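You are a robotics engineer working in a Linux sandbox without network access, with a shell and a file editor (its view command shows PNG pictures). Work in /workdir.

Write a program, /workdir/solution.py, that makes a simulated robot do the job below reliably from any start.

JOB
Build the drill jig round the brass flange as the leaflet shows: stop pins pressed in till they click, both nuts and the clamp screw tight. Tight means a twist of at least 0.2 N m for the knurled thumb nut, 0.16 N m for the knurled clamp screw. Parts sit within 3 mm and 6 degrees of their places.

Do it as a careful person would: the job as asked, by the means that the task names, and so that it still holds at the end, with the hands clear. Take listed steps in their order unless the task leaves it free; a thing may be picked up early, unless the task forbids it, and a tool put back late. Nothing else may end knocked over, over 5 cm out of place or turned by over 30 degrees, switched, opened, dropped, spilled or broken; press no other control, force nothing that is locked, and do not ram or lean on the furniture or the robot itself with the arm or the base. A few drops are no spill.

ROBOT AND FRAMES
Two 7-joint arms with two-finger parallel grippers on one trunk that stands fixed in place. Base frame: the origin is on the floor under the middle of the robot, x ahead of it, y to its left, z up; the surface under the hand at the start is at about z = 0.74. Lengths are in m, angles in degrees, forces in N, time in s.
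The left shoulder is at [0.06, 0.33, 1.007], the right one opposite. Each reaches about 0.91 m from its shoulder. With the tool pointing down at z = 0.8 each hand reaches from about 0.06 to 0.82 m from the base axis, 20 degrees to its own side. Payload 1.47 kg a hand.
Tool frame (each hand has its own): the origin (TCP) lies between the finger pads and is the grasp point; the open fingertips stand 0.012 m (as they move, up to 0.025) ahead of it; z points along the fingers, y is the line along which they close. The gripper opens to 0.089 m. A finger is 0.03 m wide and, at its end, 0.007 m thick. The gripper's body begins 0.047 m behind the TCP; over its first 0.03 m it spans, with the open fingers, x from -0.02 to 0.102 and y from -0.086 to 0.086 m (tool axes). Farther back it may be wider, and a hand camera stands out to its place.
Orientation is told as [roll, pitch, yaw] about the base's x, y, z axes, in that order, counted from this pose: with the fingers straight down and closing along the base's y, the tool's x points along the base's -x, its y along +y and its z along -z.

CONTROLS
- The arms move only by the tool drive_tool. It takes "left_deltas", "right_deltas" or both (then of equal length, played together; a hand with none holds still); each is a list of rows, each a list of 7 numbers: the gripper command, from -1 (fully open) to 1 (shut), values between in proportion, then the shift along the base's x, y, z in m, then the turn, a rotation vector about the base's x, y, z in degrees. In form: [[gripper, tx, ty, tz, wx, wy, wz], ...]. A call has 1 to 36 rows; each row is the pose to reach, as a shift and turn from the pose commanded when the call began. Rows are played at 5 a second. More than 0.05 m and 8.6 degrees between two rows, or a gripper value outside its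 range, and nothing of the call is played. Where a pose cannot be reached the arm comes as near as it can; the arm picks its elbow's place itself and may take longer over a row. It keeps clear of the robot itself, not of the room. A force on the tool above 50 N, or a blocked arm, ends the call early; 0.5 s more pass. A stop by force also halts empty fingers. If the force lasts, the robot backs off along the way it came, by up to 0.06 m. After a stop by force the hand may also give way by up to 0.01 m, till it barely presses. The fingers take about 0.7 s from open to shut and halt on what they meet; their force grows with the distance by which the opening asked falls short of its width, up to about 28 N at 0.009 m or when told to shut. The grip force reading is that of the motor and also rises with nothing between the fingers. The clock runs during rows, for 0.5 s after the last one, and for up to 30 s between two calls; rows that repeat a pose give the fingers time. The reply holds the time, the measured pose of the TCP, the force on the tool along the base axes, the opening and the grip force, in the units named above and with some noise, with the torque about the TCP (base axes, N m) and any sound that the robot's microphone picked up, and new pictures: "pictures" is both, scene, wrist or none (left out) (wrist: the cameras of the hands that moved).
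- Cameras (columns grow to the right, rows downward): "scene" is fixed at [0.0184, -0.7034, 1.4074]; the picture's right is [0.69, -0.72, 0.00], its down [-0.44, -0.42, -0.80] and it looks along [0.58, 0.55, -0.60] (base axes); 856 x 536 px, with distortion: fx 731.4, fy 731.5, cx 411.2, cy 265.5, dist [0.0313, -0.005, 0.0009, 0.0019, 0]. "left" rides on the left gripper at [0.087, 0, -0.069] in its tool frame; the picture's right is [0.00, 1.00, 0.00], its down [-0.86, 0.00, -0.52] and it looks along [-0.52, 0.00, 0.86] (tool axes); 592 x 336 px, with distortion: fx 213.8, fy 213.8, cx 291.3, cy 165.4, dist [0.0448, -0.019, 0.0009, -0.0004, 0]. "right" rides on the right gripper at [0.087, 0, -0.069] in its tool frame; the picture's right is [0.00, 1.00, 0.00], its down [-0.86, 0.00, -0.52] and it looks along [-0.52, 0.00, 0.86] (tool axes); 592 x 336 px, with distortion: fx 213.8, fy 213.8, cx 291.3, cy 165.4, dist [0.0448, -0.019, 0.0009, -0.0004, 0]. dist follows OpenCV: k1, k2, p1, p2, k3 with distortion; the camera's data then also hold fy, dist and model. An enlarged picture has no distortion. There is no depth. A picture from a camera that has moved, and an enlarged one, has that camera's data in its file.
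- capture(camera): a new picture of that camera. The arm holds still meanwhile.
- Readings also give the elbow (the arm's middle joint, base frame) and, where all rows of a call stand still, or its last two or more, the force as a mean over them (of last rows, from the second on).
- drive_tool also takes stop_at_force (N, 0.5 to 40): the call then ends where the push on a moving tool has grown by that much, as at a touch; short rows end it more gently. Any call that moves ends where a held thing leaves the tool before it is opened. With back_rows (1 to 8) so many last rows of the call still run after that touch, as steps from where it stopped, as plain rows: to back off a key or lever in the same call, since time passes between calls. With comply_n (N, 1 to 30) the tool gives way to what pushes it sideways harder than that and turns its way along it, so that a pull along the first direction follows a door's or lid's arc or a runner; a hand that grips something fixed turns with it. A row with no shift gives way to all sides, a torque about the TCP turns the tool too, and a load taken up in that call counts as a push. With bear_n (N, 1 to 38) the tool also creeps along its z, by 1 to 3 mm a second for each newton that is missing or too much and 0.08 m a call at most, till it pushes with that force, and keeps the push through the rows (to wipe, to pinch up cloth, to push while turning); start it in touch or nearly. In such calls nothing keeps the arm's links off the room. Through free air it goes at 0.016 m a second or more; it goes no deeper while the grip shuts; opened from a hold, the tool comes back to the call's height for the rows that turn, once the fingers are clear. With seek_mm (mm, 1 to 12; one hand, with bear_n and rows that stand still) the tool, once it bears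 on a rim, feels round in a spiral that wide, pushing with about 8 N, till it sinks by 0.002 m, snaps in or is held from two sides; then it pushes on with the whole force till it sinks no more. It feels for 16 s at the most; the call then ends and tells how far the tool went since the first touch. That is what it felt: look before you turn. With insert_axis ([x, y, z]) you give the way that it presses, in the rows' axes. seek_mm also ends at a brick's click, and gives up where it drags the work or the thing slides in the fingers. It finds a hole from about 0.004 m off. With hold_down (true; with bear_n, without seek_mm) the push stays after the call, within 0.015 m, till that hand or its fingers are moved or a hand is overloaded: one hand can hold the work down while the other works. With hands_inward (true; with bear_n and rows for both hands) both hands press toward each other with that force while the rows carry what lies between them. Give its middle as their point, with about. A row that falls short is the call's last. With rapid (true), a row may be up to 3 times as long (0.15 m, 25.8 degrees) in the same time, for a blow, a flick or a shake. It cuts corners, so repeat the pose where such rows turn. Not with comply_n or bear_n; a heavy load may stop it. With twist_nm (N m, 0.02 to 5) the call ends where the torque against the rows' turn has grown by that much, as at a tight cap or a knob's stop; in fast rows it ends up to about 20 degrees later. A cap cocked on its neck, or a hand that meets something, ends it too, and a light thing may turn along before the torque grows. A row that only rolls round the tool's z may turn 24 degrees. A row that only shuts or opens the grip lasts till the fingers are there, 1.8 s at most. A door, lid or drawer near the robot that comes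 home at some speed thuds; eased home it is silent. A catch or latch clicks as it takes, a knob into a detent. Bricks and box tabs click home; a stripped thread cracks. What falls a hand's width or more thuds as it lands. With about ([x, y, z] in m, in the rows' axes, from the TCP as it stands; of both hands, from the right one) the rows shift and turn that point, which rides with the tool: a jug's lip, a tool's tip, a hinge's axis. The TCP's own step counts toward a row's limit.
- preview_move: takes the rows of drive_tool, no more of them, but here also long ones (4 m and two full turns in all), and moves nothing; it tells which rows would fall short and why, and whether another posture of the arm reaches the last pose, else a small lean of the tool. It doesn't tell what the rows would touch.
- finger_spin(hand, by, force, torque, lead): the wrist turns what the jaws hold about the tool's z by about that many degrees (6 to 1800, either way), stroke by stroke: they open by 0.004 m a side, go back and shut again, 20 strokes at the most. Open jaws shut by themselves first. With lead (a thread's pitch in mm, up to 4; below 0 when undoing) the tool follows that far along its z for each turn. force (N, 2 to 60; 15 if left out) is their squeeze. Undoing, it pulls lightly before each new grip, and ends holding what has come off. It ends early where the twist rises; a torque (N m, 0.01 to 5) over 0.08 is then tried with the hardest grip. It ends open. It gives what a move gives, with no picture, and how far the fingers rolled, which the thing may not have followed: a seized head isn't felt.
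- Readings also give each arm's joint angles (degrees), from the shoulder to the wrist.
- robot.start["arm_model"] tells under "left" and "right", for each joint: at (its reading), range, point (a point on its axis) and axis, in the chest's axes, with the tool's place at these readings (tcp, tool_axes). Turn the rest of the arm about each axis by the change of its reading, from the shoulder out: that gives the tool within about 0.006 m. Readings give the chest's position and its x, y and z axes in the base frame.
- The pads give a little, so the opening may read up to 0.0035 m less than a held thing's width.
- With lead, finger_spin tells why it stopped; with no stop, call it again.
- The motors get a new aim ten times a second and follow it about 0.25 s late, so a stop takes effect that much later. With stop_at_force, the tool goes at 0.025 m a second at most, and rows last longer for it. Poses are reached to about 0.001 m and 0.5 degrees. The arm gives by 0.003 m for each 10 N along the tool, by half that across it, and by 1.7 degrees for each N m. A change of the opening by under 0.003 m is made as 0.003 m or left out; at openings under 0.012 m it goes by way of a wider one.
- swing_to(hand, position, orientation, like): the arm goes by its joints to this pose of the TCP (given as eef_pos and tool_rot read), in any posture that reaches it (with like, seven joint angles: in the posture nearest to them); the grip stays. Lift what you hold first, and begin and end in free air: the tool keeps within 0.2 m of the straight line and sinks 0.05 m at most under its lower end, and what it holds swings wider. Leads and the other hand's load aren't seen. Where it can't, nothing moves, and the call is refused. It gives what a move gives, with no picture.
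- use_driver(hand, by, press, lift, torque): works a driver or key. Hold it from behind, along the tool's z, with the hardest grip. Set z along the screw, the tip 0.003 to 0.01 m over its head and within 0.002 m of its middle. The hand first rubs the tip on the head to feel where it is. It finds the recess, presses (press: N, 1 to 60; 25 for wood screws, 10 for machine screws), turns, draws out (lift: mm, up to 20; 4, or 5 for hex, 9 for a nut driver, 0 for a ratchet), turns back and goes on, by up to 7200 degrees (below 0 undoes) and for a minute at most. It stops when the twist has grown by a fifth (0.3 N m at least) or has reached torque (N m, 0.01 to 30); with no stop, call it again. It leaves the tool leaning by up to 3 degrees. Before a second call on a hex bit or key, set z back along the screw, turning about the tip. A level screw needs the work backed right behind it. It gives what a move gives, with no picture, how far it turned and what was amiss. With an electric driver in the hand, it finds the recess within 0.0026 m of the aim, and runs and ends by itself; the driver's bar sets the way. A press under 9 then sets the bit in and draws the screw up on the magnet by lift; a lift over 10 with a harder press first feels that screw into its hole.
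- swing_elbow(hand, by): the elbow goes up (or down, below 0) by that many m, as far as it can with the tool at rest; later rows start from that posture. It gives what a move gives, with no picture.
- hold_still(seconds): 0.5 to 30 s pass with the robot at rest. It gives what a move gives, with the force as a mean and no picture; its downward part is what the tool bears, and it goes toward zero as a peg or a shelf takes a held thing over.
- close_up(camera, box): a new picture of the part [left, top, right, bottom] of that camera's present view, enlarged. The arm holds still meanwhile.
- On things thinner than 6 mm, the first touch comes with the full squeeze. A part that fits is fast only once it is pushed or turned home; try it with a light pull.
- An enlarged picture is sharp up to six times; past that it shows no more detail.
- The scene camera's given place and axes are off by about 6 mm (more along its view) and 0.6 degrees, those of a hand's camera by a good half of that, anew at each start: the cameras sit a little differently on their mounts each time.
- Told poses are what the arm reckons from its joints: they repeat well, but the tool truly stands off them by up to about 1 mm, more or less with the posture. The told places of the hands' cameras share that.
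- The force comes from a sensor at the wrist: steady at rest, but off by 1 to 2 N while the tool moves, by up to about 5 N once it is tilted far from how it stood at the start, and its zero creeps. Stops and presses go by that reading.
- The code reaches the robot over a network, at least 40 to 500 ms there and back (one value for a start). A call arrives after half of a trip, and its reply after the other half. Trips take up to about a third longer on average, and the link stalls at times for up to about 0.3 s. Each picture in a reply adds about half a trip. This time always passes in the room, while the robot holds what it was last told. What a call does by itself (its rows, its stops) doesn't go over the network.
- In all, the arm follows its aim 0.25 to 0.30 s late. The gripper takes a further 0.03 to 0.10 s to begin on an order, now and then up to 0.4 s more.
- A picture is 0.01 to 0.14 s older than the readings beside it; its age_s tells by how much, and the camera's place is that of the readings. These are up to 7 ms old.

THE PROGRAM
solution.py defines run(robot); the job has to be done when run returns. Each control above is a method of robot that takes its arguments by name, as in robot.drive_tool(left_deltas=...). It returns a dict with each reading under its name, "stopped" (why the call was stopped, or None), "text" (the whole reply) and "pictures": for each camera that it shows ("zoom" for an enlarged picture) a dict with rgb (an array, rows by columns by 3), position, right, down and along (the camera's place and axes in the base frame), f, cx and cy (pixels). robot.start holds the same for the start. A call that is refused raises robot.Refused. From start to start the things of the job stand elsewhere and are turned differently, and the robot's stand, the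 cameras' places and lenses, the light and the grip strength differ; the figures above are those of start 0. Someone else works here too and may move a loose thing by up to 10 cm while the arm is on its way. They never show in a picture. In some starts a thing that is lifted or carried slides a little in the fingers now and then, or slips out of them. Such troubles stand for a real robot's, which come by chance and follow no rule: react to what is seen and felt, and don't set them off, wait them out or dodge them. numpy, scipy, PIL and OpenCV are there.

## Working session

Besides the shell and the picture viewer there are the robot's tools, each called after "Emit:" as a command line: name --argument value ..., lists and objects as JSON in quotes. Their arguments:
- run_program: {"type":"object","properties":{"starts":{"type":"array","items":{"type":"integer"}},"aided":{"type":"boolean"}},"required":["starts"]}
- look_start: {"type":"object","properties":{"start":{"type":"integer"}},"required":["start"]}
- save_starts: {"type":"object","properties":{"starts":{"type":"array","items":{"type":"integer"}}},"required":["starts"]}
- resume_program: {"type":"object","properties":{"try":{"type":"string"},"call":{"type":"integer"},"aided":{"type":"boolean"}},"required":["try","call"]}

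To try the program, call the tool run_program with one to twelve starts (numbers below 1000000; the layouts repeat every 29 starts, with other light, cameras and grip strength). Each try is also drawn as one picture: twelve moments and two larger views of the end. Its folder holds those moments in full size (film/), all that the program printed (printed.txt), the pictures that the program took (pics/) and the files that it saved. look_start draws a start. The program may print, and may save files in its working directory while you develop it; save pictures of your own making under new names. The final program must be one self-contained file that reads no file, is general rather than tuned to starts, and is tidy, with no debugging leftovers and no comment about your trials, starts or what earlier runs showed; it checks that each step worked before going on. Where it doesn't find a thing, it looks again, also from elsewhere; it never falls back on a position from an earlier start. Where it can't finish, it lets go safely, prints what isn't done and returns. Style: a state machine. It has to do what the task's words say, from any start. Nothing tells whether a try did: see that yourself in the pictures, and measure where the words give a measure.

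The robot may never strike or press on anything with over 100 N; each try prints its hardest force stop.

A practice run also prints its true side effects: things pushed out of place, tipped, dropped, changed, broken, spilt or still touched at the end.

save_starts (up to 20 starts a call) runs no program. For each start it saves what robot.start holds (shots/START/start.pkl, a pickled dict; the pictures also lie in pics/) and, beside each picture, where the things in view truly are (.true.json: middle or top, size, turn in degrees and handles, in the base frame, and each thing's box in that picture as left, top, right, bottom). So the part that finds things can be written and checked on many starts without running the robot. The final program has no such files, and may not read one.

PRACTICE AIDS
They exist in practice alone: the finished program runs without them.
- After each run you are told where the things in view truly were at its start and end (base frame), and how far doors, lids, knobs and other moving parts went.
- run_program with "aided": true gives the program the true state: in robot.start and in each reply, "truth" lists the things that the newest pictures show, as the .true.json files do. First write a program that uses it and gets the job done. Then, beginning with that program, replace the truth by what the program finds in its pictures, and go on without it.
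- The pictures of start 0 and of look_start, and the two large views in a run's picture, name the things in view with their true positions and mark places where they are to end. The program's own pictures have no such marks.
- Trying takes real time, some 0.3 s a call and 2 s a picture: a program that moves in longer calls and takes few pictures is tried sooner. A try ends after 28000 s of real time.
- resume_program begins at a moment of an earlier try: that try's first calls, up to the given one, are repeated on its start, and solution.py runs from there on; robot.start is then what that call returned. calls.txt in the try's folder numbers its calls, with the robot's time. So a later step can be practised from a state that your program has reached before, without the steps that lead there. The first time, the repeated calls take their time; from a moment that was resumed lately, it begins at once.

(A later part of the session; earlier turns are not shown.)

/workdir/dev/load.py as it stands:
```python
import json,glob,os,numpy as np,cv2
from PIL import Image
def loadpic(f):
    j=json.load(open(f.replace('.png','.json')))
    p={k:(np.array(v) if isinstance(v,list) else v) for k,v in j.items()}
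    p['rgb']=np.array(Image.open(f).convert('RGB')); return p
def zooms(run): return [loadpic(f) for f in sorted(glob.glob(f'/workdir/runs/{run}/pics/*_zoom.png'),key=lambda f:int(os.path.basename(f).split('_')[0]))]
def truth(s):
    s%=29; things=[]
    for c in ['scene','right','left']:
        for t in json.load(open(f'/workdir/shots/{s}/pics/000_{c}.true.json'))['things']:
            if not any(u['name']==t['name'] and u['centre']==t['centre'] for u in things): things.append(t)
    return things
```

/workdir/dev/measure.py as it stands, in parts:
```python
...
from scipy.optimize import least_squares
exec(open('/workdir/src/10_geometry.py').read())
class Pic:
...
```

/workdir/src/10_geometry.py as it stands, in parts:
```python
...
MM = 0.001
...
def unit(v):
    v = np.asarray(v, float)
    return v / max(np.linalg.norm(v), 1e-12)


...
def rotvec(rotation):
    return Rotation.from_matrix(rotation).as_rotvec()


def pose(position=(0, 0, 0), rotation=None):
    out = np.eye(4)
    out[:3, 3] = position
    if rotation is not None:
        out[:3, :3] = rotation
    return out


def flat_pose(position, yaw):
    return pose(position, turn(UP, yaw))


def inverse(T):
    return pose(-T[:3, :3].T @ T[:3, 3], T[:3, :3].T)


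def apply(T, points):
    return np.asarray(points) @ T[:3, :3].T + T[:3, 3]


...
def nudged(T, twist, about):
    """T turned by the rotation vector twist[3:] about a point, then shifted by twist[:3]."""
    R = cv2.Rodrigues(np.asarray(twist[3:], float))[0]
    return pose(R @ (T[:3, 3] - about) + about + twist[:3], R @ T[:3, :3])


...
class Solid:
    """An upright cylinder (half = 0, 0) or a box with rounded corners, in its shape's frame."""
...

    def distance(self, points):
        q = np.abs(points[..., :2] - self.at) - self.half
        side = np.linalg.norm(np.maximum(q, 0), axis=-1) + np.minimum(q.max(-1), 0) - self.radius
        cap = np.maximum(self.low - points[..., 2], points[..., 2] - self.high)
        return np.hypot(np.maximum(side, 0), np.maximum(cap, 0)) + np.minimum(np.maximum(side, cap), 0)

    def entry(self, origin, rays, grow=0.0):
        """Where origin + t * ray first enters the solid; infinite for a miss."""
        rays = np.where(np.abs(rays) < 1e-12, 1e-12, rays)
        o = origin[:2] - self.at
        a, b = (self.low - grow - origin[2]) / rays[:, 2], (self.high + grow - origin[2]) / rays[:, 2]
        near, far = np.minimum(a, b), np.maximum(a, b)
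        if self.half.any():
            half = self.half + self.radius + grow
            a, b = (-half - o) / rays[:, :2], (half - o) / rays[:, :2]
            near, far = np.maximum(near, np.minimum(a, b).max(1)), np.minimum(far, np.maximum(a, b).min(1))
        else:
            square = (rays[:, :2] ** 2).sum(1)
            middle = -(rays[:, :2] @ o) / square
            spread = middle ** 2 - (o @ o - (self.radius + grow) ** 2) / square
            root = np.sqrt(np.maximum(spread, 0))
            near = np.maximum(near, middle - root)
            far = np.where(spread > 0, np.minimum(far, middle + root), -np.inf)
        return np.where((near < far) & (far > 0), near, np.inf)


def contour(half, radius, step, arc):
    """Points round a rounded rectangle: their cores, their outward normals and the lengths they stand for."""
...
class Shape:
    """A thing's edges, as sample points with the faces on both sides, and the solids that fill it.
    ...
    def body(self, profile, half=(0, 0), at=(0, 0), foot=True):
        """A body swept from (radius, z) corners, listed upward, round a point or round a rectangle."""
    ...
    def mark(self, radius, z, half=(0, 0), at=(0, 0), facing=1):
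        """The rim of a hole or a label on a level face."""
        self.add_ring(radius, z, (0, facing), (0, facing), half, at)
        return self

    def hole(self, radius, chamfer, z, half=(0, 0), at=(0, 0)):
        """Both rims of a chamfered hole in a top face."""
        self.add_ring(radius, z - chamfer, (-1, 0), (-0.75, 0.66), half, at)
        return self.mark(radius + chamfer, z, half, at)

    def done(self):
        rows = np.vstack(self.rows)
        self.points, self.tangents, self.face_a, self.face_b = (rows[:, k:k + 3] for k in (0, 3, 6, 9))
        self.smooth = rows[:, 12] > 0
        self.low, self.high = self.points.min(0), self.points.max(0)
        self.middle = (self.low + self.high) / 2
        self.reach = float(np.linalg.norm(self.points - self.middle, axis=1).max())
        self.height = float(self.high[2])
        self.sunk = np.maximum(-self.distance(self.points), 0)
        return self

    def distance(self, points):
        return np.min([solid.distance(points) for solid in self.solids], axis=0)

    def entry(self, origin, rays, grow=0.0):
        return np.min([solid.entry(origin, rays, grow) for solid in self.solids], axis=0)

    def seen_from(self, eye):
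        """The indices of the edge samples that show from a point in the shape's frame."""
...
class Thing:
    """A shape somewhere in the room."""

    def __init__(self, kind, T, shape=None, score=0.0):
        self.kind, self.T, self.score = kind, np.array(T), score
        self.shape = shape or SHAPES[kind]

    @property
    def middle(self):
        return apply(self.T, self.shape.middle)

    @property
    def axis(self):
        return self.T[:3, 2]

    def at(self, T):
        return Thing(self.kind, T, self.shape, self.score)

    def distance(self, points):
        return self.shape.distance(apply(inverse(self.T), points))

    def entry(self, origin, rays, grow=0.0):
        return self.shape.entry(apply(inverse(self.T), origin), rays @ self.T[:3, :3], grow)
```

Emit:
run_program --starts '[0,1,2,3,4,5,6,7,8,9]' --aided true

```text
start 0: the program ran to its end; ended at 47 s after 47 calls; force stops 0; side effects: none; picture: runs/010_start0/film.png
truly, at the start (base frame, m): jig base middle [0.545, -0.233, 0.78], turned -90.0 degrees; rest bar middle [0.579, 0.038, 0.748], turned -175.0 degrees; spacer pillar middle [0.611, -0.039, 0.778], turned -87.0 degrees; thick washer middle [0.496, -0.388, 0.774], turned -91.0 degrees; rest bar middle [0.656, -0.119, 0.748], turned -62.0 degrees; spacer pillar middle [0.413, -0.077, 0.76], turned 79.0 degrees; thick washer middle [0.494, -0.448, 0.774], turned -91.0 degrees; centre spigot middle [0.735, -0.128, 0.752], turned 180.0 degrees; brass flange middle [0.493, -0.065, 0.766], turned -23.0 degrees; clamp pad middle [0.523, 0.065, 0.747], turned -178.0 degrees; drill bush middle [0.647, -0.341, 0.749], turned 31.0 degrees; drill bush middle [0.39, -0.201, 0.754], turned 39.0 degrees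; drill bush middle [0.64, -0.509, 0.754], turned -85.0 degrees; drill bush middle [0.461, -0.294, 0.754], turned 20.0 degrees; bush plate middle [0.712, -0.237, 0.761], turned -100.0 degrees; stop pin middle [0.44, -0.145, 0.746], turned -22.0 degrees
truly, at the end (base frame, m): jig base middle [0.545, -0.233, 0.78], turned -90.0 degrees; rest bar middle [0.579, 0.038, 0.748], turned -175.0 degrees; spacer pillar middle [0.611, -0.039, 0.778], turned -87.0 degrees; thick washer middle [0.496, -0.388, 0.774], turned -91.0 degrees; rest bar middle [0.656, -0.119, 0.748], turned -62.0 degrees; spacer pillar middle [0.413, -0.077, 0.76], turned 79.0 degrees; thick washer middle [0.494, -0.448, 0.774], turned -91.0 degrees; centre spigot middle [0.735, -0.128, 0.752], turned 180.0 degrees; brass flange middle [0.493, -0.065, 0.766], turned -23.0 degrees; clamp pad middle [0.523, 0.065, 0.747], turned -178.0 degrees; drill bush middle [0.647, -0.341, 0.749], turned 31.0 degrees; drill bush middle [0.39, -0.201, 0.754], turned 39.0 degrees; drill bush middle [0.64, -0.509, 0.754], turned -85.0 degrees; drill bush middle [0.461, -0.294, 0.754], turned 20.0 degrees; bush plate middle [0.712, -0.237, 0.761], turned -100.0 degrees; stop pin middle [0.44, -0.145, 0.746], turned -22.0 degrees

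start 1: the program ran to its end; ended at 52 s after 47 calls; force stops 0; side effects: none; picture: runs/010_start1/film.png
truly, at the start (base frame, m): jig base middle [0.41, -0.28, 0.78], turned -25.0 degrees; rest bar middle [0.637, 0.032, 0.748], turned -173.0 degrees; spacer pillar middle [0.563, -0.249, 0.76], turned 70.0 degrees; thick washer middle [0.501, -0.453, 0.774], turned -90.0 degrees; rest bar middle [0.609, -0.166, 0.748], turned -41.0 degrees; spacer pillar middle [0.606, -0.093, 0.778], turned -116.0 degrees; thick washer middle [0.501, -0.513, 0.774], turned -90.0 degrees; centre spigot middle [0.511, -0.163, 0.755], turned -129.0 degrees; brass flange middle [0.482, -0.065, 0.766], turned 61.0 degrees; clamp pad middle [0.692, 0.012, 0.747], turned 133.0 degrees; drill bush middle [0.592, -0.308, 0.754], turned 176.0 degrees; drill bush middle [0.73, -0.391, 0.754], turned 156.0 degrees; drill bush middle [0.339, -0.437, 0.754], turned -52.0 degrees; drill bush middle [0.568, -0.57, 0.754], turned 68.0 degrees; bush plate middle [0.72, -0.278, 0.761], turned -96.0 degrees; stop pin middle [0.632, -0.349, 0.746], turned -160.0 degrees
truly, at the end (base frame, m): jig base middle [0.41, -0.28, 0.78], turned -25.0 degrees; rest bar middle [0.637, 0.032, 0.748], turned -173.0 degrees; spacer pillar middle [0.563, -0.249, 0.76], turned 70.0 degrees; thick washer middle [0.501, -0.453, 0.774], turned -90.0 degrees; rest bar middle [0.609, -0.166, 0.748], turned -41.0 degrees; spacer pillar middle [0.606, -0.093, 0.778], turned -116.0 degrees; thick washer middle [0.501, -0.513, 0.774], turned -90.0 degrees; centre spigot middle [0.511, -0.163, 0.755], turned -129.0 degrees; brass flange middle [0.482, -0.065, 0.766], turned 61.0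 degrees; clamp pad middle [0.692, 0.012, 0.747], turned 133.0 degrees; drill bush middle [0.592, -0.308, 0.754], turned 176.0 degrees; drill bush middle [0.73, -0.391, 0.754], turned 156.0 degrees; drill bush middle [0.339, -0.437, 0.754], turned -52.0 degrees; drill bush middle [0.568, -0.57, 0.754], turned 68.0 degrees; bush plate middle [0.72, -0.278, 0.761], turned -96.0 degrees; stop pin middle [0.632, -0.349, 0.746], turned -160.0 degrees

start 2: the program ran to its end; ended at 43 s after 47 calls; force stops 0; side effects: none; picture: runs/010_start2/film.png
truly, at the start (base frame, m): jig base middle [0.545, -0.283, 0.78], turned -90.0 degrees; rest bar middle [0.561, -0.14, 0.766], turned -91.0 degrees; spacer pillar middle [0.614, -0.009, 0.76], turned 95.0 degrees; thick washer middle [0.502, -0.451, 0.774], turned -89.0 degrees; rest bar middle [0.621, -0.271, 0.748], turned 68.0 degrees; spacer pillar middle [0.652, -0.112, 0.778], turned 116.0 degrees; thick washer middle [0.504, -0.511, 0.774], turned -89.0 degrees; centre spigot middle [0.565, 0.011, 0.752], turned 1.0 degrees; brass flange middle [0.427, -0.352, 0.748], turned 82.0 degrees; clamp pad middle [0.677, 0.027, 0.747], turned -107.0 degrees; drill bush middle [0.462, -0.252, 0.754], turned 72.0 degrees; drill bush middle [0.718, -0.568, 0.754], turned 85.0 degrees; drill bush middle [0.658, -0.566, 0.754], turned 105.0 degrees; drill bush middle [0.595, -0.564, 0.754], turned 136.0 degrees; bush plate middle [0.688, -0.264, 0.761], turned -88.0 degrees; stop pin middle [0.747, -0.241, 0.746], turned -172.0 degrees
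truly, at the end (base frame, m): jig base middle [0.545, -0.283, 0.78], turned -90.0 degrees; rest bar middle [0.561, -0.14, 0.766], turned -91.0 degrees; spacer pillar middle [0.614, -0.009, 0.76], turned 95.0 degrees; thick washer middle [0.502, -0.451, 0.774], turned -89.0 degrees; rest bar middle [0.621, -0.271, 0.748], turned 68.0 degrees; spacer pillar middle [0.652, -0.112, 0.778], turned 116.0 degrees; thick washer middle [0.504, -0.511, 0.774], turned -89.0 degrees; centre spigot middle [0.565, 0.011, 0.752], turned 1.0 degrees; brass flange middle [0.427, -0.352, 0.748], turned 82.0 degrees; clamp pad middle [0.677, 0.027, 0.747], turned -107.0 degrees; drill bush middle [0.462, -0.252, 0.754], turned 72.0 degrees; drill bush middle [0.718, -0.568, 0.754], turned 85.0 degrees; drill bush middle [0.658, -0.566, 0.754], turned 105.0 degrees; drill bush middle [0.595, -0.564, 0.754], turned 136.0 degrees; bush plate middle [0.688, -0.264, 0.761], turned -88.0 degrees; stop pin middle [0.747, -0.241, 0.746], turned -172.0 degrees

start 3: the program ran to its end; ended at 47 s after 47 calls; force stops 0; side effects: none; picture: runs/010_start3/film.png
truly, at the start (base frame, m): jig base middle [0.545, -0.233, 0.78], turned -90.0 degrees; rest bar middle [0.401, -0.213, 0.748], turned -24.0 degrees; spacer pillar middle [0.56, 0.074, 0.76], turned 129.0 degrees; thick washer middle [0.496, -0.413, 0.774], turned -88.0 degrees; rest bar middle [0.756, -0.038, 0.766], turned -39.0 degrees; spacer pillar middle [0.474, -0.12, 0.76], turned 31.0 degrees; thick washer middle [0.497, -0.473, 0.774], turned -88.0 degrees; centre spigot middle [0.708, -0.114, 0.752], turned -161.0 degrees; brass flange middle [0.439, 0.042, 0.758], turned 162.0 degrees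; clamp pad middle [0.713, 0.048, 0.747], turned -14.0 degrees; drill bush middle [0.587, -0.347, 0.754], turned 99.0 degrees; drill bush middle [0.452, -0.23, 0.754], turned -157.0 degrees; drill bush middle [0.389, -0.362, 0.754], turned -110.0 degrees; drill bush middle [0.434, -0.354, 0.754], turned 165.0 degrees; bush plate middle [0.713, -0.216, 0.761], turned -110.0 degrees; stop pin middle [0.628, -0.291, 0.746], turned 83.0 degrees
truly, at the end (base frame, m): jig base middle [0.545, -0.233, 0.78], turned -90.0 degrees; rest bar middle [0.401, -0.213, 0.748], turned -24.0 degrees; spacer pillar middle [0.56, 0.074, 0.76], turned 129.0 degrees; thick washer middle [0.496, -0.413, 0.774], turned -88.0 degrees; rest bar middle [0.756, -0.038, 0.766], turned -39.0 degrees; spacer pillar middle [0.474, -0.12, 0.76], turned 31.0 degrees; thick washer middle [0.497, -0.473, 0.774], turned -88.0 degrees; centre spigot middle [0.708, -0.114, 0.752], turned -161.0 degrees; brass flange middle [0.439, 0.042, 0.758], turned 162.0 degrees; clamp pad middle [0.713, 0.048, 0.747], turned -14.0 degrees; drill bush middle [0.587, -0.347, 0.754], turned 99.0 degrees; drill bush middle [0.452, -0.23, 0.754], turned -157.0 degrees; drill bush middle [0.389, -0.362, 0.754], turned -110.0 degrees; drill bush middle [0.434, -0.354, 0.754], turned 165.0 degrees; bush plate middle [0.713, -0.216, 0.761], turned -110.0 degrees; stop pin middle [0.628, -0.291, 0.746], turned 83.0 degrees

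start 4: the program ran to its end; ended at 67 s after 47 calls; force stops 0; side effects: none; picture: runs/010_start4/film.png
truly, at the start (base frame, m): jig base middle [0.466, -0.203, 0.78], turned -14.0 degrees; rest bar middle [0.638, 0.106, 0.745], turned -166.0 degrees; spacer pillar middle [0.742, -0.062, 0.76], turned -29.0 degrees; thick washer middle [0.551, -0.353, 0.774], turned -90.0 degrees; rest bar middle [0.61, -0.253, 0.748], turned -32.0 degrees; spacer pillar middle [0.787, -0.07, 0.75], turned -179.0 degrees; thick washer middle [0.551, -0.413, 0.774], turned -90.0 degrees; centre spigot middle [0.447, -0.089, 0.755], turned 99.0 degrees; brass flange middle [0.527, 0.08, 0.766], turned 83.0 degrees; clamp pad middle [0.74, 0.106, 0.747], turned -107.0 degrees; drill bush middle [0.662, -0.178, 0.754], turned 161.0 degrees; drill bush middle [0.676, -0.468, 0.754], turned 24.0 degrees; drill bush middle [0.607, -0.134, 0.754], turned -179.0 degrees; drill bush middle [0.596, -0.203, 0.754], turned 134.0 degrees; bush plate middle [0.769, -0.184, 0.761], turned -88.0 degrees; stop pin middle [0.544, -0.08, 0.746], turned 174.0 degrees
truly, at the end (base frame, m): jig base middle [0.466, -0.203, 0.78], turned -14.0 degrees; rest bar middle [0.638, 0.106, 0.745], turned -166.0 degrees; spacer pillar middle [0.742, -0.062, 0.76], turned -29.0 degrees; thick washer middle [0.551, -0.353, 0.774], turned -90.0 degrees; rest bar middle [0.61, -0.253, 0.748], turned -32.0 degrees; spacer pillar middle [0.787, -0.07, 0.75], turned -179.0 degrees; thick washer middle [0.551, -0.413, 0.774], turned -90.0 degrees; centre spigot middle [0.447, -0.089, 0.755], turned 99.0 degrees; brass flange middle [0.527, 0.08, 0.766], turned 83.0 degrees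; clamp pad middle [0.74, 0.106, 0.747], turned -107.0 degrees; drill bush middle [0.662, -0.178, 0.754], turned 161.0 degrees; drill bush middle [0.676, -0.468, 0.754], turned 24.0 degrees; drill bush middle [0.607, -0.134, 0.754], turned -179.0 degrees; drill bush middle [0.596, -0.203, 0.754], turned 134.0 degrees; bush plate middle [0.769, -0.184, 0.761], turned -88.0 degrees; stop pin middle [0.544, -0.08, 0.746], turned 174.0 degrees

start 5: the program ran to its end; ended at 54 s after 47 calls; force stops 0; side effects: none; picture: runs/010_start5/film.png
truly, at the start (base frame, m): jig base middle [0.595, -0.183, 0.78], turned -90.0 degrees; rest bar middle [0.507, -0.162, 0.748], turned 131.0 degrees; spacer pillar middle [0.677, -0.168, 0.76], turned 95.0 degrees; thick washer middle [0.565, -0.354, 0.774], turned -91.0 degrees; rest bar middle [0.74, 0.129, 0.748], turned 77.0 degrees; spacer pillar middle [0.645, 0.091, 0.76], turned 6.0 degrees; thick washer middle [0.564, -0.414, 0.774], turned -91.0 degrees; centre spigot middle [0.888, 0.088, 0.755], turned -68.0 degrees; brass flange middle [0.654, -0.028, 0.766], turned 162.0 degrees; clamp pad middle [0.532, -0.069, 0.747], turned -179.0 degrees; drill bush middle [0.464, -0.229, 0.754], turned -118.0 degrees; drill bush middle [0.689, -0.29, 0.754], turned -109.0 degrees; drill bush middle [0.437, -0.168, 0.754], turned 84.0 degrees; drill bush middle [0.662, -0.486, 0.754], turned -35.0 degrees; bush plate middle [0.757, -0.168, 0.761], turned -107.0 degrees; stop pin middle [0.456, -0.022, 0.746], turned -116.0 degrees
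truly, at the end (base frame, m): jig base middle [0.595, -0.183, 0.78], turned -90.0 degrees; rest bar middle [0.507, -0.162, 0.748], turned 131.0 degrees; spacer pillar middle [0.677, -0.168, 0.76], turned 95.0 degrees; thick washer middle [0.565, -0.354, 0.774], turned -91.0 degrees; rest bar middle [0.74, 0.129, 0.748], turned 77.0 degrees; spacer pillar middle [0.645, 0.091, 0.76], turned 6.0 degrees; thick washer middle [0.564, -0.414, 0.774], turned -91.0 degrees; centre spigot middle [0.888, 0.088, 0.755], turned -68.0 degrees; brass flange middle [0.654, -0.028, 0.766], turned 162.0 degrees; clamp pad middle [0.532, -0.069, 0.747], turned -179.0 degrees; drill bush middle [0.464, -0.229, 0.754], turned -118.0 degrees; drill bush middle [0.689, -0.29, 0.754], turned -109.0 degrees; drill bush middle [0.437, -0.168, 0.754], turned 84.0 degrees; drill bush middle [0.662, -0.486, 0.754], turned -35.0 degrees; bush plate middle [0.757, -0.168, 0.761], turned -107.0 degrees; stop pin middle [0.456, -0.022, 0.746], turned -116.0 degrees

start 6: the program ran to its end; ended at 39 s after 47 calls; force stops 0; side effects: none; picture: runs/010_start6/film.png
truly, at the start (base frame, m): jig base middle [0.551, -0.21, 0.78], turned 176.0 degrees; rest bar middle [0.648, -0.056, 0.748], turned 162.0 degrees; spacer pillar middle [0.535, 0.127, 0.76], turned 86.0 degrees; thick washer middle [0.493, -0.372, 0.774], turned -90.0 degrees; rest bar middle [0.46, -0.087, 0.748], turned 101.0 degrees; spacer pillar middle [0.744, 0.067, 0.778], turned -73.0 degrees; thick washer middle [0.493, -0.432, 0.774], turned -90.0 degrees; centre spigot middle [0.592, -0.084, 0.755], turned 19.0 degrees; brass flange middle [0.476, -0.011, 0.766], turned 170.0 degrees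; clamp pad middle [0.516, -0.102, 0.747], turned -90.0 degrees; drill bush middle [0.303, -0.4, 0.754], turned 115.0 degrees; drill bush middle [0.762, -0.151, 0.754], turned 31.0 degrees; drill bush middle [0.734, -0.305, 0.754], turned 116.0 degrees; drill bush middle [0.403, -0.234, 0.754], turned -93.0 degrees; bush plate middle [0.702, -0.182, 0.761], turned -89.0 degrees; stop pin middle [0.402, -0.158, 0.746], turned -63.0 degrees
truly, at the end (base frame, m): jig base middle [0.551, -0.21, 0.78], turned 176.0 degrees; rest bar middle [0.648, -0.056, 0.748], turned 162.0 degrees; spacer pillar middle [0.535, 0.127, 0.76], turned 86.0 degrees; thick washer middle [0.493, -0.372, 0.774], turned -90.0 degrees; rest bar middle [0.46, -0.087, 0.748], turned 101.0 degrees; spacer pillar middle [0.744, 0.067, 0.778], turned -73.0 degrees; thick washer middle [0.493, -0.432, 0.774], turned -90.0 degrees; centre spigot middle [0.592, -0.084, 0.755], turned 19.0 degrees; brass flange middle [0.476, -0.011, 0.766], turned 170.0 degrees; clamp pad middle [0.516, -0.102, 0.747], turned -90.0 degrees; drill bush middle [0.303, -0.4, 0.754], turned 115.0 degrees; drill bush middle [0.762, -0.151, 0.754], turned 31.0 degrees; drill bush middle [0.734, -0.305, 0.754], turned 116.0 degrees; drill bush middle [0.403, -0.234, 0.754], turned -93.0 degrees; bush plate middle [0.702, -0.182, 0.761], turned -89.0 degrees; stop pin middle [0.402, -0.158, 0.746], turned -63.0 degrees

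start 7: the program ran to its end; ended at 53 s after 47 calls; force stops 0; side effects: none; picture: runs/010_start7/film.png
truly, at the start (base frame, m): jig base middle [0.479, -0.202, 0.78], turned 116.0 degrees; rest bar middle [0.631, -0.233, 0.748], turned 85.0 degrees; spacer pillar middle [0.67, -0.067, 0.76], turned 153.0 degrees; thick washer middle [0.501, -0.353, 0.774], turned -90.0 degrees; rest bar middle [0.477, -0.033, 0.766], turned 159.0 degrees; spacer pillar middle [0.538, 0.018, 0.778], turned 93.0 degrees; thick washer middle [0.501, -0.413, 0.774], turned -90.0 degrees; centre spigot middle [0.613, 0.132, 0.755], turned -77.0 degrees; brass flange middle [0.501, 0.101, 0.759], turned 89.0 degrees; clamp pad middle [0.784, 0.06, 0.747], turned -170.0 degrees; drill bush middle [0.755, -0.089, 0.754], turned -140.0 degrees; drill bush middle [0.359, -0.248, 0.754], turned 152.0 degrees; drill bush middle [0.594, -0.294, 0.754], turned -165.0 degrees; drill bush middle [0.402, -0.364, 0.754], turned 123.0 degrees; bush plate middle [0.695, -0.183, 0.761], turned -90.0 degrees; stop pin middle [0.702, 0.125, 0.746], turned -5.0 degrees
truly, at the end (base frame, m): jig base middle [0.479, -0.202, 0.78], turned 116.0 degrees; rest bar middle [0.631, -0.233, 0.748], turned 85.0 degrees; spacer pillar middle [0.67, -0.067, 0.76], turned 153.0 degrees; thick washer middle [0.501, -0.353, 0.774], turned -90.0 degrees; rest bar middle [0.477, -0.033, 0.766], turned 159.0 degrees; spacer pillar middle [0.538, 0.018, 0.778], turned 93.0 degrees; thick washer middle [0.501, -0.413, 0.774], turned -90.0 degrees; centre spigot middle [0.613, 0.132, 0.755], turned -77.0 degrees; brass flange middle [0.501, 0.101, 0.759], turned 89.0 degrees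; clamp pad middle [0.784, 0.06, 0.747], turned -170.0 degrees; drill bush middle [0.755, -0.089, 0.754], turned -140.0 degrees; drill bush middle [0.359, -0.248, 0.754], turned 152.0 degrees; drill bush middle [0.594, -0.294, 0.754], turned -165.0 degrees; drill bush middle [0.402, -0.364, 0.754], turned 123.0 degrees; bush plate middle [0.695, -0.183, 0.761], turned -90.0 degrees; stop pin middle [0.702, 0.125, 0.746], turned -5.0 degrees

start 8: the program ran to its end; ended at 60 s after 47 calls; force stops 0; side effects: none; picture: runs/010_start8/film.png
truly, at the start (base frame, m): jig base middle [0.504, -0.131, 0.78], turned -174.0 degrees; rest bar middle [0.73, -0.006, 0.766], turned -45.0 degrees; spacer pillar middle [0.615, 0.095, 0.75], turned -178.0 degrees; thick washer middle [0.553, -0.367, 0.774], turned -89.0 degrees; rest bar middle [0.571, -0.024, 0.766], turned 124.0 degrees; spacer pillar middle [0.577, 0.069, 0.778], turned -57.0 degrees; thick washer middle [0.555, -0.427, 0.774], turned -89.0 degrees; centre spigot middle [0.85, 0.072, 0.755], turned 70.0 degrees; brass flange middle [0.456, -0.006, 0.748], turned 121.0 degrees; clamp pad middle [0.604, -0.246, 0.747], turned 153.0 degrees; drill bush middle [0.647, -0.297, 0.754], turned 141.0 degrees; drill bush middle [0.628, -0.186, 0.754], turned -177.0 degrees; drill bush middle [0.493, -0.231, 0.754], turned -167.0 degrees; drill bush middle [0.702, -0.299, 0.754], turned -154.0 degrees; bush plate middle [0.745, -0.183, 0.761], turned -90.0 degrees; stop pin middle [0.681, -0.135, 0.746], turned -145.0 degrees
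truly, at the end (base frame, m): jig base middle [0.504, -0.131, 0.78], turned -174.0 degrees; rest bar middle [0.73, -0.006, 0.766], turned -45.0 degrees; spacer pillar middle [0.615, 0.095, 0.75], turned -178.0 degrees; thick washer middle [0.553, -0.367, 0.774], turned -89.0 degrees; rest bar middle [0.571, -0.024, 0.766], turned 124.0 degrees; spacer pillar middle [0.577, 0.069, 0.778], turned -57.0 degrees; thick washer middle [0.555, -0.427, 0.774], turned -89.0 degrees; centre spigot middle [0.85, 0.072, 0.755], turned 70.0 degrees; brass flange middle [0.456, -0.006, 0.748], turned 121.0 degrees; clamp pad middle [0.604, -0.246, 0.747], turned 153.0 degrees; drill bush middle [0.647, -0.297, 0.754], turned 141.0 degrees; drill bush middle [0.628, -0.186, 0.754], turned -177.0 degrees; drill bush middle [0.493, -0.231, 0.754], turned -167.0 degrees; drill bush middle [0.702, -0.299, 0.754], turned -154.0 degrees; bush plate middle [0.745, -0.183, 0.761], turned -90.0 degrees; stop pin middle [0.681, -0.135, 0.746], turned -145.0 degrees

start 9: the program ran to its end; ended at 52 s after 47 calls; force stops 0; side effects: none; picture: runs/010_start9/film.png
truly, at the start (base frame, m): jig base middle [0.492, -0.201, 0.78], turned -174.0 degrees; rest bar middle [0.834, 0.088, 0.748], turned 20.0 degrees; spacer pillar middle [0.586, -0.073, 0.76], turned -175.0 degrees; thick washer middle [0.566, -0.361, 0.774], turned -92.0 degrees; rest bar middle [0.557, -0.115, 0.748], turned 17.0 degrees; spacer pillar middle [0.564, 0.136, 0.76], turned -91.0 degrees; thick washer middle [0.564, -0.421, 0.774], turned -92.0 degrees; centre spigot middle [0.76, 0.117, 0.755], turned 160.0 degrees; brass flange middle [0.489, -0.045, 0.748], turned -81.0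 degrees; clamp pad middle [0.655, -0.291, 0.747], turned -82.0 degrees; drill bush middle [0.672, -0.224, 0.754], turned -67.0 degrees; drill bush middle [0.551, -0.321, 0.755], turned 12.0 degrees; drill bush middle [0.367, -0.337, 0.754], turned 106.0 degrees; drill bush middle [0.652, -0.148, 0.754], turned 45.0 degrees; bush plate middle [0.758, -0.166, 0.761], turned -95.0 degrees; stop pin middle [0.698, -0.106, 0.746], turned 81.0 degrees
truly, at the end (base frame, m): jig base middle [0.492, -0.201, 0.78], turned -174.0 degrees; rest bar middle [0.834, 0.088, 0.748], turned 20.0 degrees; spacer pillar middle [0.586, -0.073, 0.76], turned -175.0 degrees; thick washer middle [0.566, -0.361, 0.774], turned -92.0 degrees; rest bar middle [0.557, -0.115, 0.748], turned 17.0 degrees; spacer pillar middle [0.564, 0.136, 0.76], turned -91.0 degrees; thick washer middle [0.564, -0.421, 0.774], turned -92.0 degrees; centre spigot middle [0.76, 0.117, 0.755], turned 160.0 degrees; brass flange middle [0.489, -0.045, 0.748], turned -81.0 degrees; clamp pad middle [0.655, -0.291, 0.747], turned -82.0 degrees; drill bush middle [0.672, -0.224, 0.754], turned -67.0 degrees; drill bush middle [0.551, -0.321, 0.755], turned 12.0 degrees; drill bush middle [0.367, -0.337, 0.754], turned 106.0 degrees; drill bush middle [0.652, -0.148, 0.754], turned 45.0 degrees; bush plate middle [0.758, -0.166, 0.761], turned -95.0 degrees; stop pin middle [0.698, -0.106, 0.746], turned 81.0 degrees
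```

```bash
cd /workdir
cp solution.py dev/survey1.py
cat > src/00_head.py <<'E'
"""Builds the drill jig round the brass flange, in the order of the leaflet."""

import functools
import itertools

import cv2
import numpy as np
from scipy.spatial.transform import Rotation

cv2.setNumThreads(1)
E
cat > src/15_shapes.py <<'E'

# ---------------------------------------------------------------- the kit and the hand

TABLE = 0.74
FULL_OPENING = 0.089


def base_shape():
    shape = Shape().body([(4.5, 0), (4.5, 17.6), (4.1, 18)], (80.5, 45.5))
    shape.mark(0, 18.3, (78, 4.85), (0, -42)).hole(6.3, 0.8, 18)
    for side in (-1, 1):
        shape.hole(0, 0.8, 18, (20.5, 5.5), (0, 19.55 * side)).hole(4.15, 0.8, 18, at=(20 * side, 34.9))
        shape.body([(4, 18), (4, 72)], at=(66 * side, 0), foot=False).mark(3, 80, at=(66 * side, 0))
        shape.block((66 * side, 0), (0, 0), 72, 80, radius=3.9)
    return shape.done()


def plate_shape():
    shape = Shape().body([(5, 0), (5, 10)], (75, 23)).hole(4.2, 0.8, 10)
    for side in (-1, 1):
        shape.hole(4.5, 0.8, 10, at=(66 * side, 0))
        shape.hole(7.8, 0.8, 10, at=(26 * side, 13)).hole(7.8, 0.8, 10, at=(26 * side, -13))
    return shape.done()


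def turned(profile, bore=0.0):
    shape = Shape(1.0).body(profile)
    if bore:
        shape.mark(bore, profile[-1][1]).mark(bore, 0, facing=-1)
    return shape.done()


SHAPES = {
    'base': base_shape(),
    'bar': Shape(1.0).body([(0.3, 0), (0.3, 16)], (19.7, 4.7)).done(),
    'spigot': turned([(4.9, 0), (5.9, 1), (5.9, 10), (12, 10), (12, 27.5), (9.5, 30)]),
    'pin': turned([(2.9, 0), (3.9, 1), (3.9, 10), (6, 10), (6, 36.5), (4.5, 38)]),
    'flange': Shape().body([(5, 0), (5, 15.5), (4.5, 16)], (35, 23)).hole(12.5, 1, 16).done(),
    'pad': turned([(12, 0), (12, 5), (15.5, 5), (15.5, 13), (14.5, 14)]),
    'pillar': turned([(10, 0), (10, 39.6), (9.6, 40)], 4.3),
    'plate': plate_shape(),
    'washer': turned([(12, 0), (12, 4)], 4.4),
    'nut': turned([(8, 0), (8, 10), (14, 10), (14, 20)]),
    'bush': turned([(6.2, 0), (7.5, 1.3), (7.5, 18), (10.5, 18), (10.5, 27.2), (9.7, 28)], 5.5),
    'screw': turned([(2.8, 0), (4, 1.5), (4, 11), (7, 11), (7, 24.3), (14, 24.3), (14, 34.5)]),
}


def fingertip(opening):
    """How far the fingertips stand ahead of the TCP; they swing on links of 55 mm."""
    return np.sqrt(0.055 ** 2 - (opening / 2 - 0.009) ** 2) - 0.030


@functools.lru_cache(maxsize=None)
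def hand_of_opening(millimetres):
    pad, tip = millimetres / 2, fingertip(millimetres * MM) / MM
    shape = Shape()
    for side in (-1, 1):
        for half_x, inner, outer, root, end in [(16.3, 0, 7, 40, 0), (6.5, 7, 12.5, 40, 9.5), (14, 3, 17, 46, 40),
                                                (14, 0, 23, 53, 46), (14, -4, 32, 61, 53), (8, -8, 44, 84, 61)]:
            shape.block((0, side * (pad + (inner + outer) / 2)), (half_x, (outer - inner) / 2), tip - root, tip - end)
    shape.block((0, 0), (14, 42), -75, -48, radius=10).block((0, 0), (14, 34), -150, -75, radius=20)
    shape.block((-42, 0), (13, 22), -130, -78).block((92, 0), (20, 16), -100, -64).block((55, 0), (25, 6), -125, -90)
    shape.block((0, 0), (0, 0), -280, -150, radius=48)
    shape.skin = np.vstack([solid.skin(3 * MM if solid.high > -0.04 else 9 * MM) for solid in shape.solids])
    return shape.packed()


def hand_at(tool, opening):
    return Thing('hand', tool, hand_of_opening(int(round(opening / MM))))
E
python - <<'E'
import re
s=open('/workdir/src/10_geometry.py').read()
old=s[s.index('    def distance(self, points):\n        q = np.abs'):s.index('    def entry(self, origin, rays, grow=0.0):\n        """Where')]
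s=s.replace(old,'''    def skin(self, step):
        """Points that cover the solid, about a step apart."""
        cores, normals, _ = contour(self.half, self.radius, step, max(1, int(1.6 * self.radius / step)))
        ring = cores + self.radius * normals
        levels = np.linspace(self.low, self.high, int((self.high - self.low) / step) + 2)
        layers = [(ring, z) for z in levels]
        for scale in np.arange(0, 1, step / (self.half.min() + self.radius)):
            layers += [(ring[::2] * scale, self.low), (ring[::2] * scale, self.high)]
        return np.vstack([np.column_stack([xy + self.at, np.full(len(xy), z)]) for xy, z in layers])

''')
s=s.replace('''    def done(self):
        rows''','''    def block(self, at, half, low, high, radius=0.0):
        """A solid without edges to look for."""
        self.solids.append(Solid(np.array(at) * MM, np.array(half) * MM, radius * MM, low * MM, high * MM))
        return self

    def packed(self):
        self.table = np.array([[*s.at, *s.half, s.radius, s.low, s.high] for s in self.solids]).T[:, :, None]
        x, y, half_x, half_y, radius, low, high = self.table
        self.low = np.array([(x - half_x - radius).min(), (y - half_y - radius).min(), low.min()])
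        self.high = np.array([(x + half_x + radius).max(), (y + half_y + radius).max(), high.max()])
        self.middle = (self.low + self.high) / 2
        self.reach = float(np.linalg.norm(self.high - self.middle))
        return self

    def done(self):
        self.packed()
        self.skin = np.vstack([solid.skin(2 * self.step * MM) for solid in self.solids])
        rows''')
s=s.replace('''        self.low, self.high = self.points.min(0), self.points.max(0)
        self.middle = (self.low + self.high) / 2
        self.reach = float(np.linalg.norm(self.points - self.middle, axis=1).max())
        self.height = float(self.high[2])
''','')
s=s.replace('''        return np.min([solid.distance(points) for solid in self.solids], axis=0)
''','''        x, y, half_x, half_y, radius, low, high = self.table
        qx, qy = np.abs(points[:, 0] - x) - half_x, np.abs(points[:, 1] - y) - half_y
        side = np.hypot(np.maximum(qx, 0), np.maximum(qy, 0)) + np.minimum(np.maximum(qx, qy), 0) - radius
        cap = np.maximum(low - points[:, 2], points[:, 2] - high)
        return (np.hypot(np.maximum(side, 0), np.maximum(cap, 0)) + np.minimum(np.maximum(side, cap), 0)).min(0)
''')
s=s.replace('''    def distance(self, points):
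        return self.shape.distance(apply(inverse(self.T), points))
''','''    @property
    def skin(self):
        return apply(self.T, self.shape.skin)

    def gap(self, points, enough):
        """The least distance of the points from the thing, or `enough` if it is larger."""
        local = apply(inverse(self.T), points)
        local = local[((local > self.shape.low - enough) & (local < self.shape.high + enough)).all(1)]
        return min(enough, self.shape.distance(local).min()) if len(local) else enough
''')
open('/workdir/src/10_geometry.py','w').write(s)
E
cat > src/20_vision.py <<'E'

# ---------------------------------------------------------------- measuring things in pictures

class View:
    """An enlarged picture of a hand's camera, which sits a little off the place that is told."""

    def __init__(self, picture, corrections, side, hand):
        self.rgb, self.f = picture['rgb'], float(picture['f'])
        self.centre = np.array([picture['cx'], picture['cy']], float)
        self.size = np.array(self.rgb.shape[1::-1])
        u, _, v = np.linalg.svd(np.column_stack([picture['right'], picture['down'], picture['along']]))
        self.told = pose(picture['position'], u @ v)
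        self.corrections, self.side, self.hand = corrections, side, hand
        self.smoothed = cv2.GaussianBlur(np.sqrt(self.rgb.astype(np.float32) + 4), (0, 0), 0.7)

    @property
    def camera(self):
        return self.told @ self.corrections[self.side]

    def project(self, points):
        local = apply(inverse(self.camera), points)
        return local[..., :2] / np.maximum(local[..., 2:], 1e-6) * self.f + self.centre

    def rays(self, pixels):
        flat = (np.asarray(pixels, float) - self.centre) / self.f
        return np.concatenate([flat, np.ones_like(flat[..., :1])], axis=-1) @ self.camera[:3, :3].T

    def on_level(self, pixels, z):
        eye, rays = self.camera[:3, 3], self.rays(pixels)
        return eye + rays * (z - eye[2]) / np.minimum(rays[..., 2:], -1e-3)

    def scale(self, point):
        """Pixels for each metre at a point."""
        return self.f / max(apply(inverse(self.camera), point)[2], 0.02)

    def holds(self, pixels, margin=0.0):
        return ((pixels >= margin) & (pixels <= self.size - 1 - margin)).all(-1)

    def sees(self, thing):
        return self.holds(self.project(thing.middle), -0.6 * thing.shape.reach * self.scale(thing.middle))

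    def unblocked(self, points, blockers):
        eye = self.camera[:3, 3]
        free = np.ones(len(points), bool)
        if len(points):
            rays = points - eye
            line = unit(rays.mean(0))
            width = np.linalg.norm(np.cross(rays, line), axis=1).max()
            for other in blockers:
                if np.linalg.norm(np.cross(other.middle - eye, line)) < other.shape.reach + width:
                    free &= other.entry(eye, rays, -0.3 * MM) > 1
            if (apply(inverse(self.hand.T), eye + 0.12 * line)[0] < 0.03 + width):
                free &= self.hand.entry(eye, rays, 0.3 * MM) > 1
        return free

    def outline(self, thing, blockers=(), margin=3.0):
        """The edge samples of a thing that should show: their indices, pixels and normals in the picture."""
        index = thing.shape.seen_from(apply(inverse(thing.T), self.camera[:3, 3]))
        points = apply(thing.T, thing.shape.points[index])
        pixels = self.project(points)
        keep = self.holds(pixels, margin)
        keep[keep] = self.unblocked(points[keep], blockers)
        index, points, pixels = index[keep], points[keep], pixels[keep]
        along = self.project(points + 1e-4 * thing.shape.tangents[index] @ thing.T[:3, :3].T) - pixels
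        along /= np.maximum(np.linalg.norm(along, axis=1, keepdims=True), 1e-9)
        return index, pixels, along @ np.array([[0.0, 1.0], [-1.0, 0.0]])

    def contrast(self, pixels, normals, reach):
        """The change of colour across lines through the pixels, in half-pixel steps out to a reach."""
        offsets = np.arange(-np.ceil(reach) - 1, np.ceil(reach) + 1.01, 0.5)
        line = pixels[:, None] + offsets[None, :, None] * normals[:, None]
        along = normals[:, None, ::-1] * [1, -1]
        profile = sum(cv2.remap(self.smoothed, (line + k * along).astype(np.float32), None, cv2.INTER_LINEAR,
                                borderMode=cv2.BORDER_REPLICATE) for k in (-2, -1, 0, 1, 2)) / 5
        return offsets[1:-1], np.linalg.norm(profile[:, 2:] - profile[:, :-2], axis=2)


class Matches:
    """The edges of a picture that lie nearest to the expected edges of a thing, within a reach in metres."""

    def __init__(self, view, thing, reach, blockers=()):
        self.view, self.scale = view, view.scale(thing.middle)
        self.reach = max(2.0, reach * self.scale)
        index, pixels, self.normals = view.outline(thing, blockers)
        self.points, self.count = thing.shape.points[index], len(index)
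        self.targets, self.strength = pixels, np.zeros(self.count)
        if self.count:
            offsets, change = view.contrast(pixels, self.normals, self.reach)
            inner = change[:, 1:-1]
            peaks = (inner >= change[:, :-2]) & (inner >= change[:, 2:]) & (inner > 0.12)
            rating = peaks * np.minimum(inner, 1.2) * np.exp(-0.5 * (offsets[1:-1] / (0.6 * self.reach)) ** 2)
            best, rows = rating.argmax(1) + 1, np.arange(self.count)
            a, b, c = (change[rows, best + k] for k in (-1, 0, 1))
            shift = offsets[best] + np.clip(0.25 * (a - c) / np.minimum(a - 2 * b + c, -1e-6), -0.5, 0.5)
            self.targets = pixels + shift[:, None] * self.normals
            self.strength = np.minimum(b / 0.6, 1.0) * (rating.max(1) > 0)

    def errors(self, T):
        """For a pose: the errors in pixels, their weights, the points, and each error's slope by its point."""
        camera, points = self.view.camera, apply(T, self.points)
        local = apply(inverse(camera), points)
        flat = local[:, :2] / local[:, 2:]
        errors = ((flat * self.view.f + self.view.centre - self.targets) * self.normals).sum(1)
        slopes = np.column_stack([self.normals, -(self.normals * flat).sum(1)]) * self.view.f / local[:, 2:]
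        spread = max(0.5, 0.12 * MM * self.scale, self.reach / 5)
        weights = self.strength / (spread ** 2 + errors ** 2) * min(1.0, 60 / max(self.count, 1))
        return errors, weights, points, slopes @ camera[:3, :3].T


def leeway(shift, tilt, spin=90.0, axes=np.eye(3)):
    """How firmly a pose is believed: its spread in mm along three axes, in degrees about x and y and about z."""
    spread = np.concatenate([np.broadcast_to(shift, 3) * MM, np.radians([tilt, tilt, spin])])
    both = np.kron(np.eye(2), axes)
    return both @ np.diag(spread ** -2.0) @ both.T


def departure(T, expected, shape):
    return np.concatenate([apply(T, shape.middle) - apply(expected, shape.middle),
                           cv2.Rodrigues(T[:3, :3] @ expected[:3, :3].T)[0].ravel()])


def fit(thing, views, reaches, belief, blockers=(), expected=None):
    """The thing moved so that its edges lie on those of the views; the reaches are in mm, coarse to fine."""
    expected = thing.T if expected is None else expected
    views = [view for view in views if view.sees(thing)]
    for reach in reaches:
        matches = [Matches(view, thing, reach * MM, blockers) for view in views]
        for _ in range(3):
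            normal, pull = belief.copy(), belief @ departure(thing.T, expected, thing.shape)
            for match in matches:
                errors, weights, points, slopes = match.errors(thing.T)
                rows = np.hstack([slopes, np.cross(points - thing.middle, slopes)])
                normal += rows.T @ (rows * weights[:, None])
                pull += rows.T @ (errors * weights)
            thing = thing.at(nudged(thing.T, -np.linalg.solve(normal, pull), thing.middle))
    thing.score = support(thing, views, blockers)
    return thing


def support(thing, views, blockers=()):
    """The share of a thing's visible edges that the views bear out."""
    found = total = 0.0
    for view in views:
        match = Matches(view, thing, 0.6 * MM, blockers)
        errors = match.errors(thing.T)[0]
        found += (match.strength * np.exp(-0.5 * (errors / max(0.8, 0.25 * MM * match.scale)) ** 2)).sum()
        total += match.count
    return found / (total + 10)


def calibrate(base, views, reaches, settle_base):
    """Corrects the mount of the camera that took the views of the base, which stands flat on the table."""
    corrections, side = views[0].corrections, views[0].side
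    firmness = leeway((20, 20, 0.3), 0.05, 5) if settle_base else leeway(1e-3, 1e-3, 1e-3)
    belief = np.zeros((12, 12))
    belief[:6, :6], belief[6:, 6:] = firmness, leeway((2.5, 2.5, 5), 0.4, 0.4)
    expected = base.T
    for reach in reaches:
        matches = [Matches(view, base, reach * MM) for view in views]
        for _ in range(3):
            mount = corrections[side]
            normal = belief.copy()
            pull = belief @ np.concatenate([departure(base.T, expected, base.shape), mount[:3, 3], rotvec(mount[:3, :3])])
            for match in matches:
                errors, weights, points, slopes = match.errors(base.T)
                camera = match.view.camera
                local, own = apply(inverse(camera), points), slopes @ camera[:3, :3]
                rows = np.hstack([slopes, np.cross(points - base.middle, slopes), -own, -np.cross(local, own)])
                weighted = rows.T * weights
                # The arm stands a little off its told place in each view, which is allowed for here.
                stray = weighted @ slopes @ np.linalg.inv(weighted[:3] @ slopes + np.eye(3) / (0.3 * MM) ** 2)
                weighted = weighted - stray @ weighted[:3]
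                normal += weighted @ rows
                pull += weighted @ errors
            step = -np.linalg.solve(normal, pull)
            base = base.at(nudged(base.T, step[:6], base.middle))
            corrections[side] = mount @ nudged(np.eye(4), step[6:], np.zeros(3))
    base.score = support(base, views)
    return base
E
cat > dev/lib.py <<'E'
# loads the production modules into one namespace, plus offline helpers
import os,sys,glob,time
os.environ.setdefault('OMP_NUM_THREADS','1');os.environ.setdefault('OPENBLAS_NUM_THREADS','1')
sys.path.insert(0,'/workdir/dev')
for _f in sorted(glob.glob('/workdir/src/*.py')): exec(compile(open(_f).read(),_f,'exec'))
from load import loadpic,zooms,truth
from PIL import Image
np.set_printoptions(precision=3,suppress=True,linewidth=170)
TOLD={'right':pose([0.08642,0.00057,-0.0689],np.array([[0,1,0],[-0.85598,0,-0.51702],[-0.51702,0,0.85598]]).T),'left':pose([0.08635,-0.00075,-0.06872],np.array([[0,1,0],[-0.85598,0,-0.51702],[-0.51702,0,0.85598]]).T)}
def offview(p,corr,side,w=0.089):
    v=View(p,corr,side,None);v.hand=hand_at(v.told@inverse(TOLD[side]),w);return v
def survey(s):
    run=os.path.basename([d for d in glob.glob(f'/workdir/runs/01[0-9]_start{s}')+glob.glob(f'/workdir/runs/sv_start{s}') if len(glob.glob(d+'/pics/*_zoom.png'))==32][-1])
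    corr={'left':np.eye(4),'right':np.eye(4)}
    sides=['right']*8+['left']*8+['right']*12+['left']*4
    return [offview(p,corr,sd) for p,sd in zip(zooms(run),sides)],corr
def overlay(v,things,s=1,blockers=(),box=None,col=(0,255,0),gamma=1):
    im=(255*(v.rgb[:335]/255.)**gamma).astype(np.uint8)
    im=cv2.resize(im,None,fx=s,fy=s,interpolation=cv2.INTER_CUBIC if s>=1 else cv2.INTER_AREA)
    for t in things:
        for u in v.outline(t,[b for b in blockers if b is not t])[1]: cv2.circle(im,tuple(np.round(((u+.5)*s-.5)*16).astype(int).tolist()),8,col,-1,cv2.LINE_AA,4)
    return im
def sheet(ims,f='/workdir/tmp/a.png',cols=3):
    ims=list(ims);h=max(i.shape[0] for i in ims);w=max(i.shape[1] for i in ims)
    ims=[np.pad(i,((0,h-i.shape[0]),(0,w-i.shape[1]),(0,0))) for i in ims]
    while len(ims)%cols: ims.append(ims[0]*0)
    Image.fromarray(np.vstack([np.hstack(ims[i:i+cols]) for i in range(0,len(ims),cols)])).save(f)
def cs(c): return np.r_[c[:3,3]*1000,np.degrees(rotvec(c[:3,:3]))].round(2)
E
cat > dev/t_cal.py <<'E'
from lib import *
for s in range(10):
    V,corr=survey(s);t0=time.time()
    b=[t for t in truth(s) if t['name']=='jig base'][0]
    base=Thing('base',flat_pose([*b['centre'][:2],0.74],b['yaw']))
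    base=calibrate(base,V[24:28],[6,5,4,3,2,1.5,1,0.7],True)
    b2=calibrate(base,V[28:30],[6,5,4,3,2,1.5,1,0.7],False)
    print(s,(base.T[:3,3]-[*b['centre'][:2],0.74])*1000,round(base.score,2),round(b2.score,2),cs(corr['right']),cs(corr['left']),round(time.time()-t0,1))
    print('   survey',[ (k//4,(fit(base,[v],[3,2,1,1],leeway((5,5,.1),.05)).middle-base.middle)[:2].round(4)*1000) for k,v in enumerate(V[:24]) if v.holds(v.project(base.middle),40)])
E
cd dev; python t_cal.py | sed 's/array//g'
```

```text
0 [0. 0. 0.] 0.0 0.0 [0. 0. 0. 0. 0. 0.] [0. 0. 0. 0. 0. 0.] 0.3
   survey [(0, ([0., 0.])), (3, ([0., 0.])), (5, ([0., 0.]))]
1 [0. 0. 0.] 0.0 0.0 [0. 0. 0. 0. 0. 0.] [0. 0. 0. 0. 0. 0.] 0.3
   survey [(0, ([0., 0.])), (5, ([0., 0.]))]
2 [0. 0. 0.] 0.0 0.0 [0. 0. 0. 0. 0. 0.] [0. 0. 0. 0. 0. 0.] 0.4
   survey [(0, ([0., 0.])), (5, ([0., 0.]))]
3 [0. 0. 0.] 0.0 0.0 [0. 0. 0. 0. 0. 0.] [0. 0. 0. 0. 0. 0.] 0.4
   survey [(0, ([0., 0.])), (5, ([0., 0.]))]
4 [0. 0. 0.] 0.0 0.0 [0. 0. 0. 0. 0. 0.] [0. 0. 0. 0. 0. 0.] 0.4
   survey [(0, ([0., 0.])), (5, ([0., 0.]))]
5 [0. 0. 0.] 0.0 0.0 [0. 0. 0. 0. 0. 0.] [0. 0. 0. 0. 0. 0.] 0.3
   survey [(0, ([0., 0.])), (3, ([0., 0.]))]
6 [0. 0. 0.] 0.0 0.0 [0. 0. 0. 0. 0. 0.] [0. 0. 0. 0. 0. 0.] 0.4
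   survey [(0, ([0., 0.])), (3, ([0., 0.])), (5, ([0., 0.]))]
7 [0. 0. 0.] 0.0 0.0 [0. 0. 0. 0. 0. 0.] [0. 0. 0. 0. 0. 0.] 0.3
   survey [(0, ([0., 0.])), (3, ([0., 0.])), (5, ([0., 0.]))]
8 [0. 0. 0.] 0.0 0.0 [0. 0. 0. 0. 0. 0.] [0. 0. 0. 0. 0. 0.] 0.3
   survey [(0, ([0., 0.])), (3, ([0., 0.])), (5, ([0., 0.]))]
9 [0. 0. 0.] 0.0 0.0 [0. 0. 0. 0. 0. 0.] [0. 0. 0. 0. 0. 0.] 0.3
   survey [(0, ([0., 0.])), (3, ([0., 0.])), (5, ([0., 0.]))]
```

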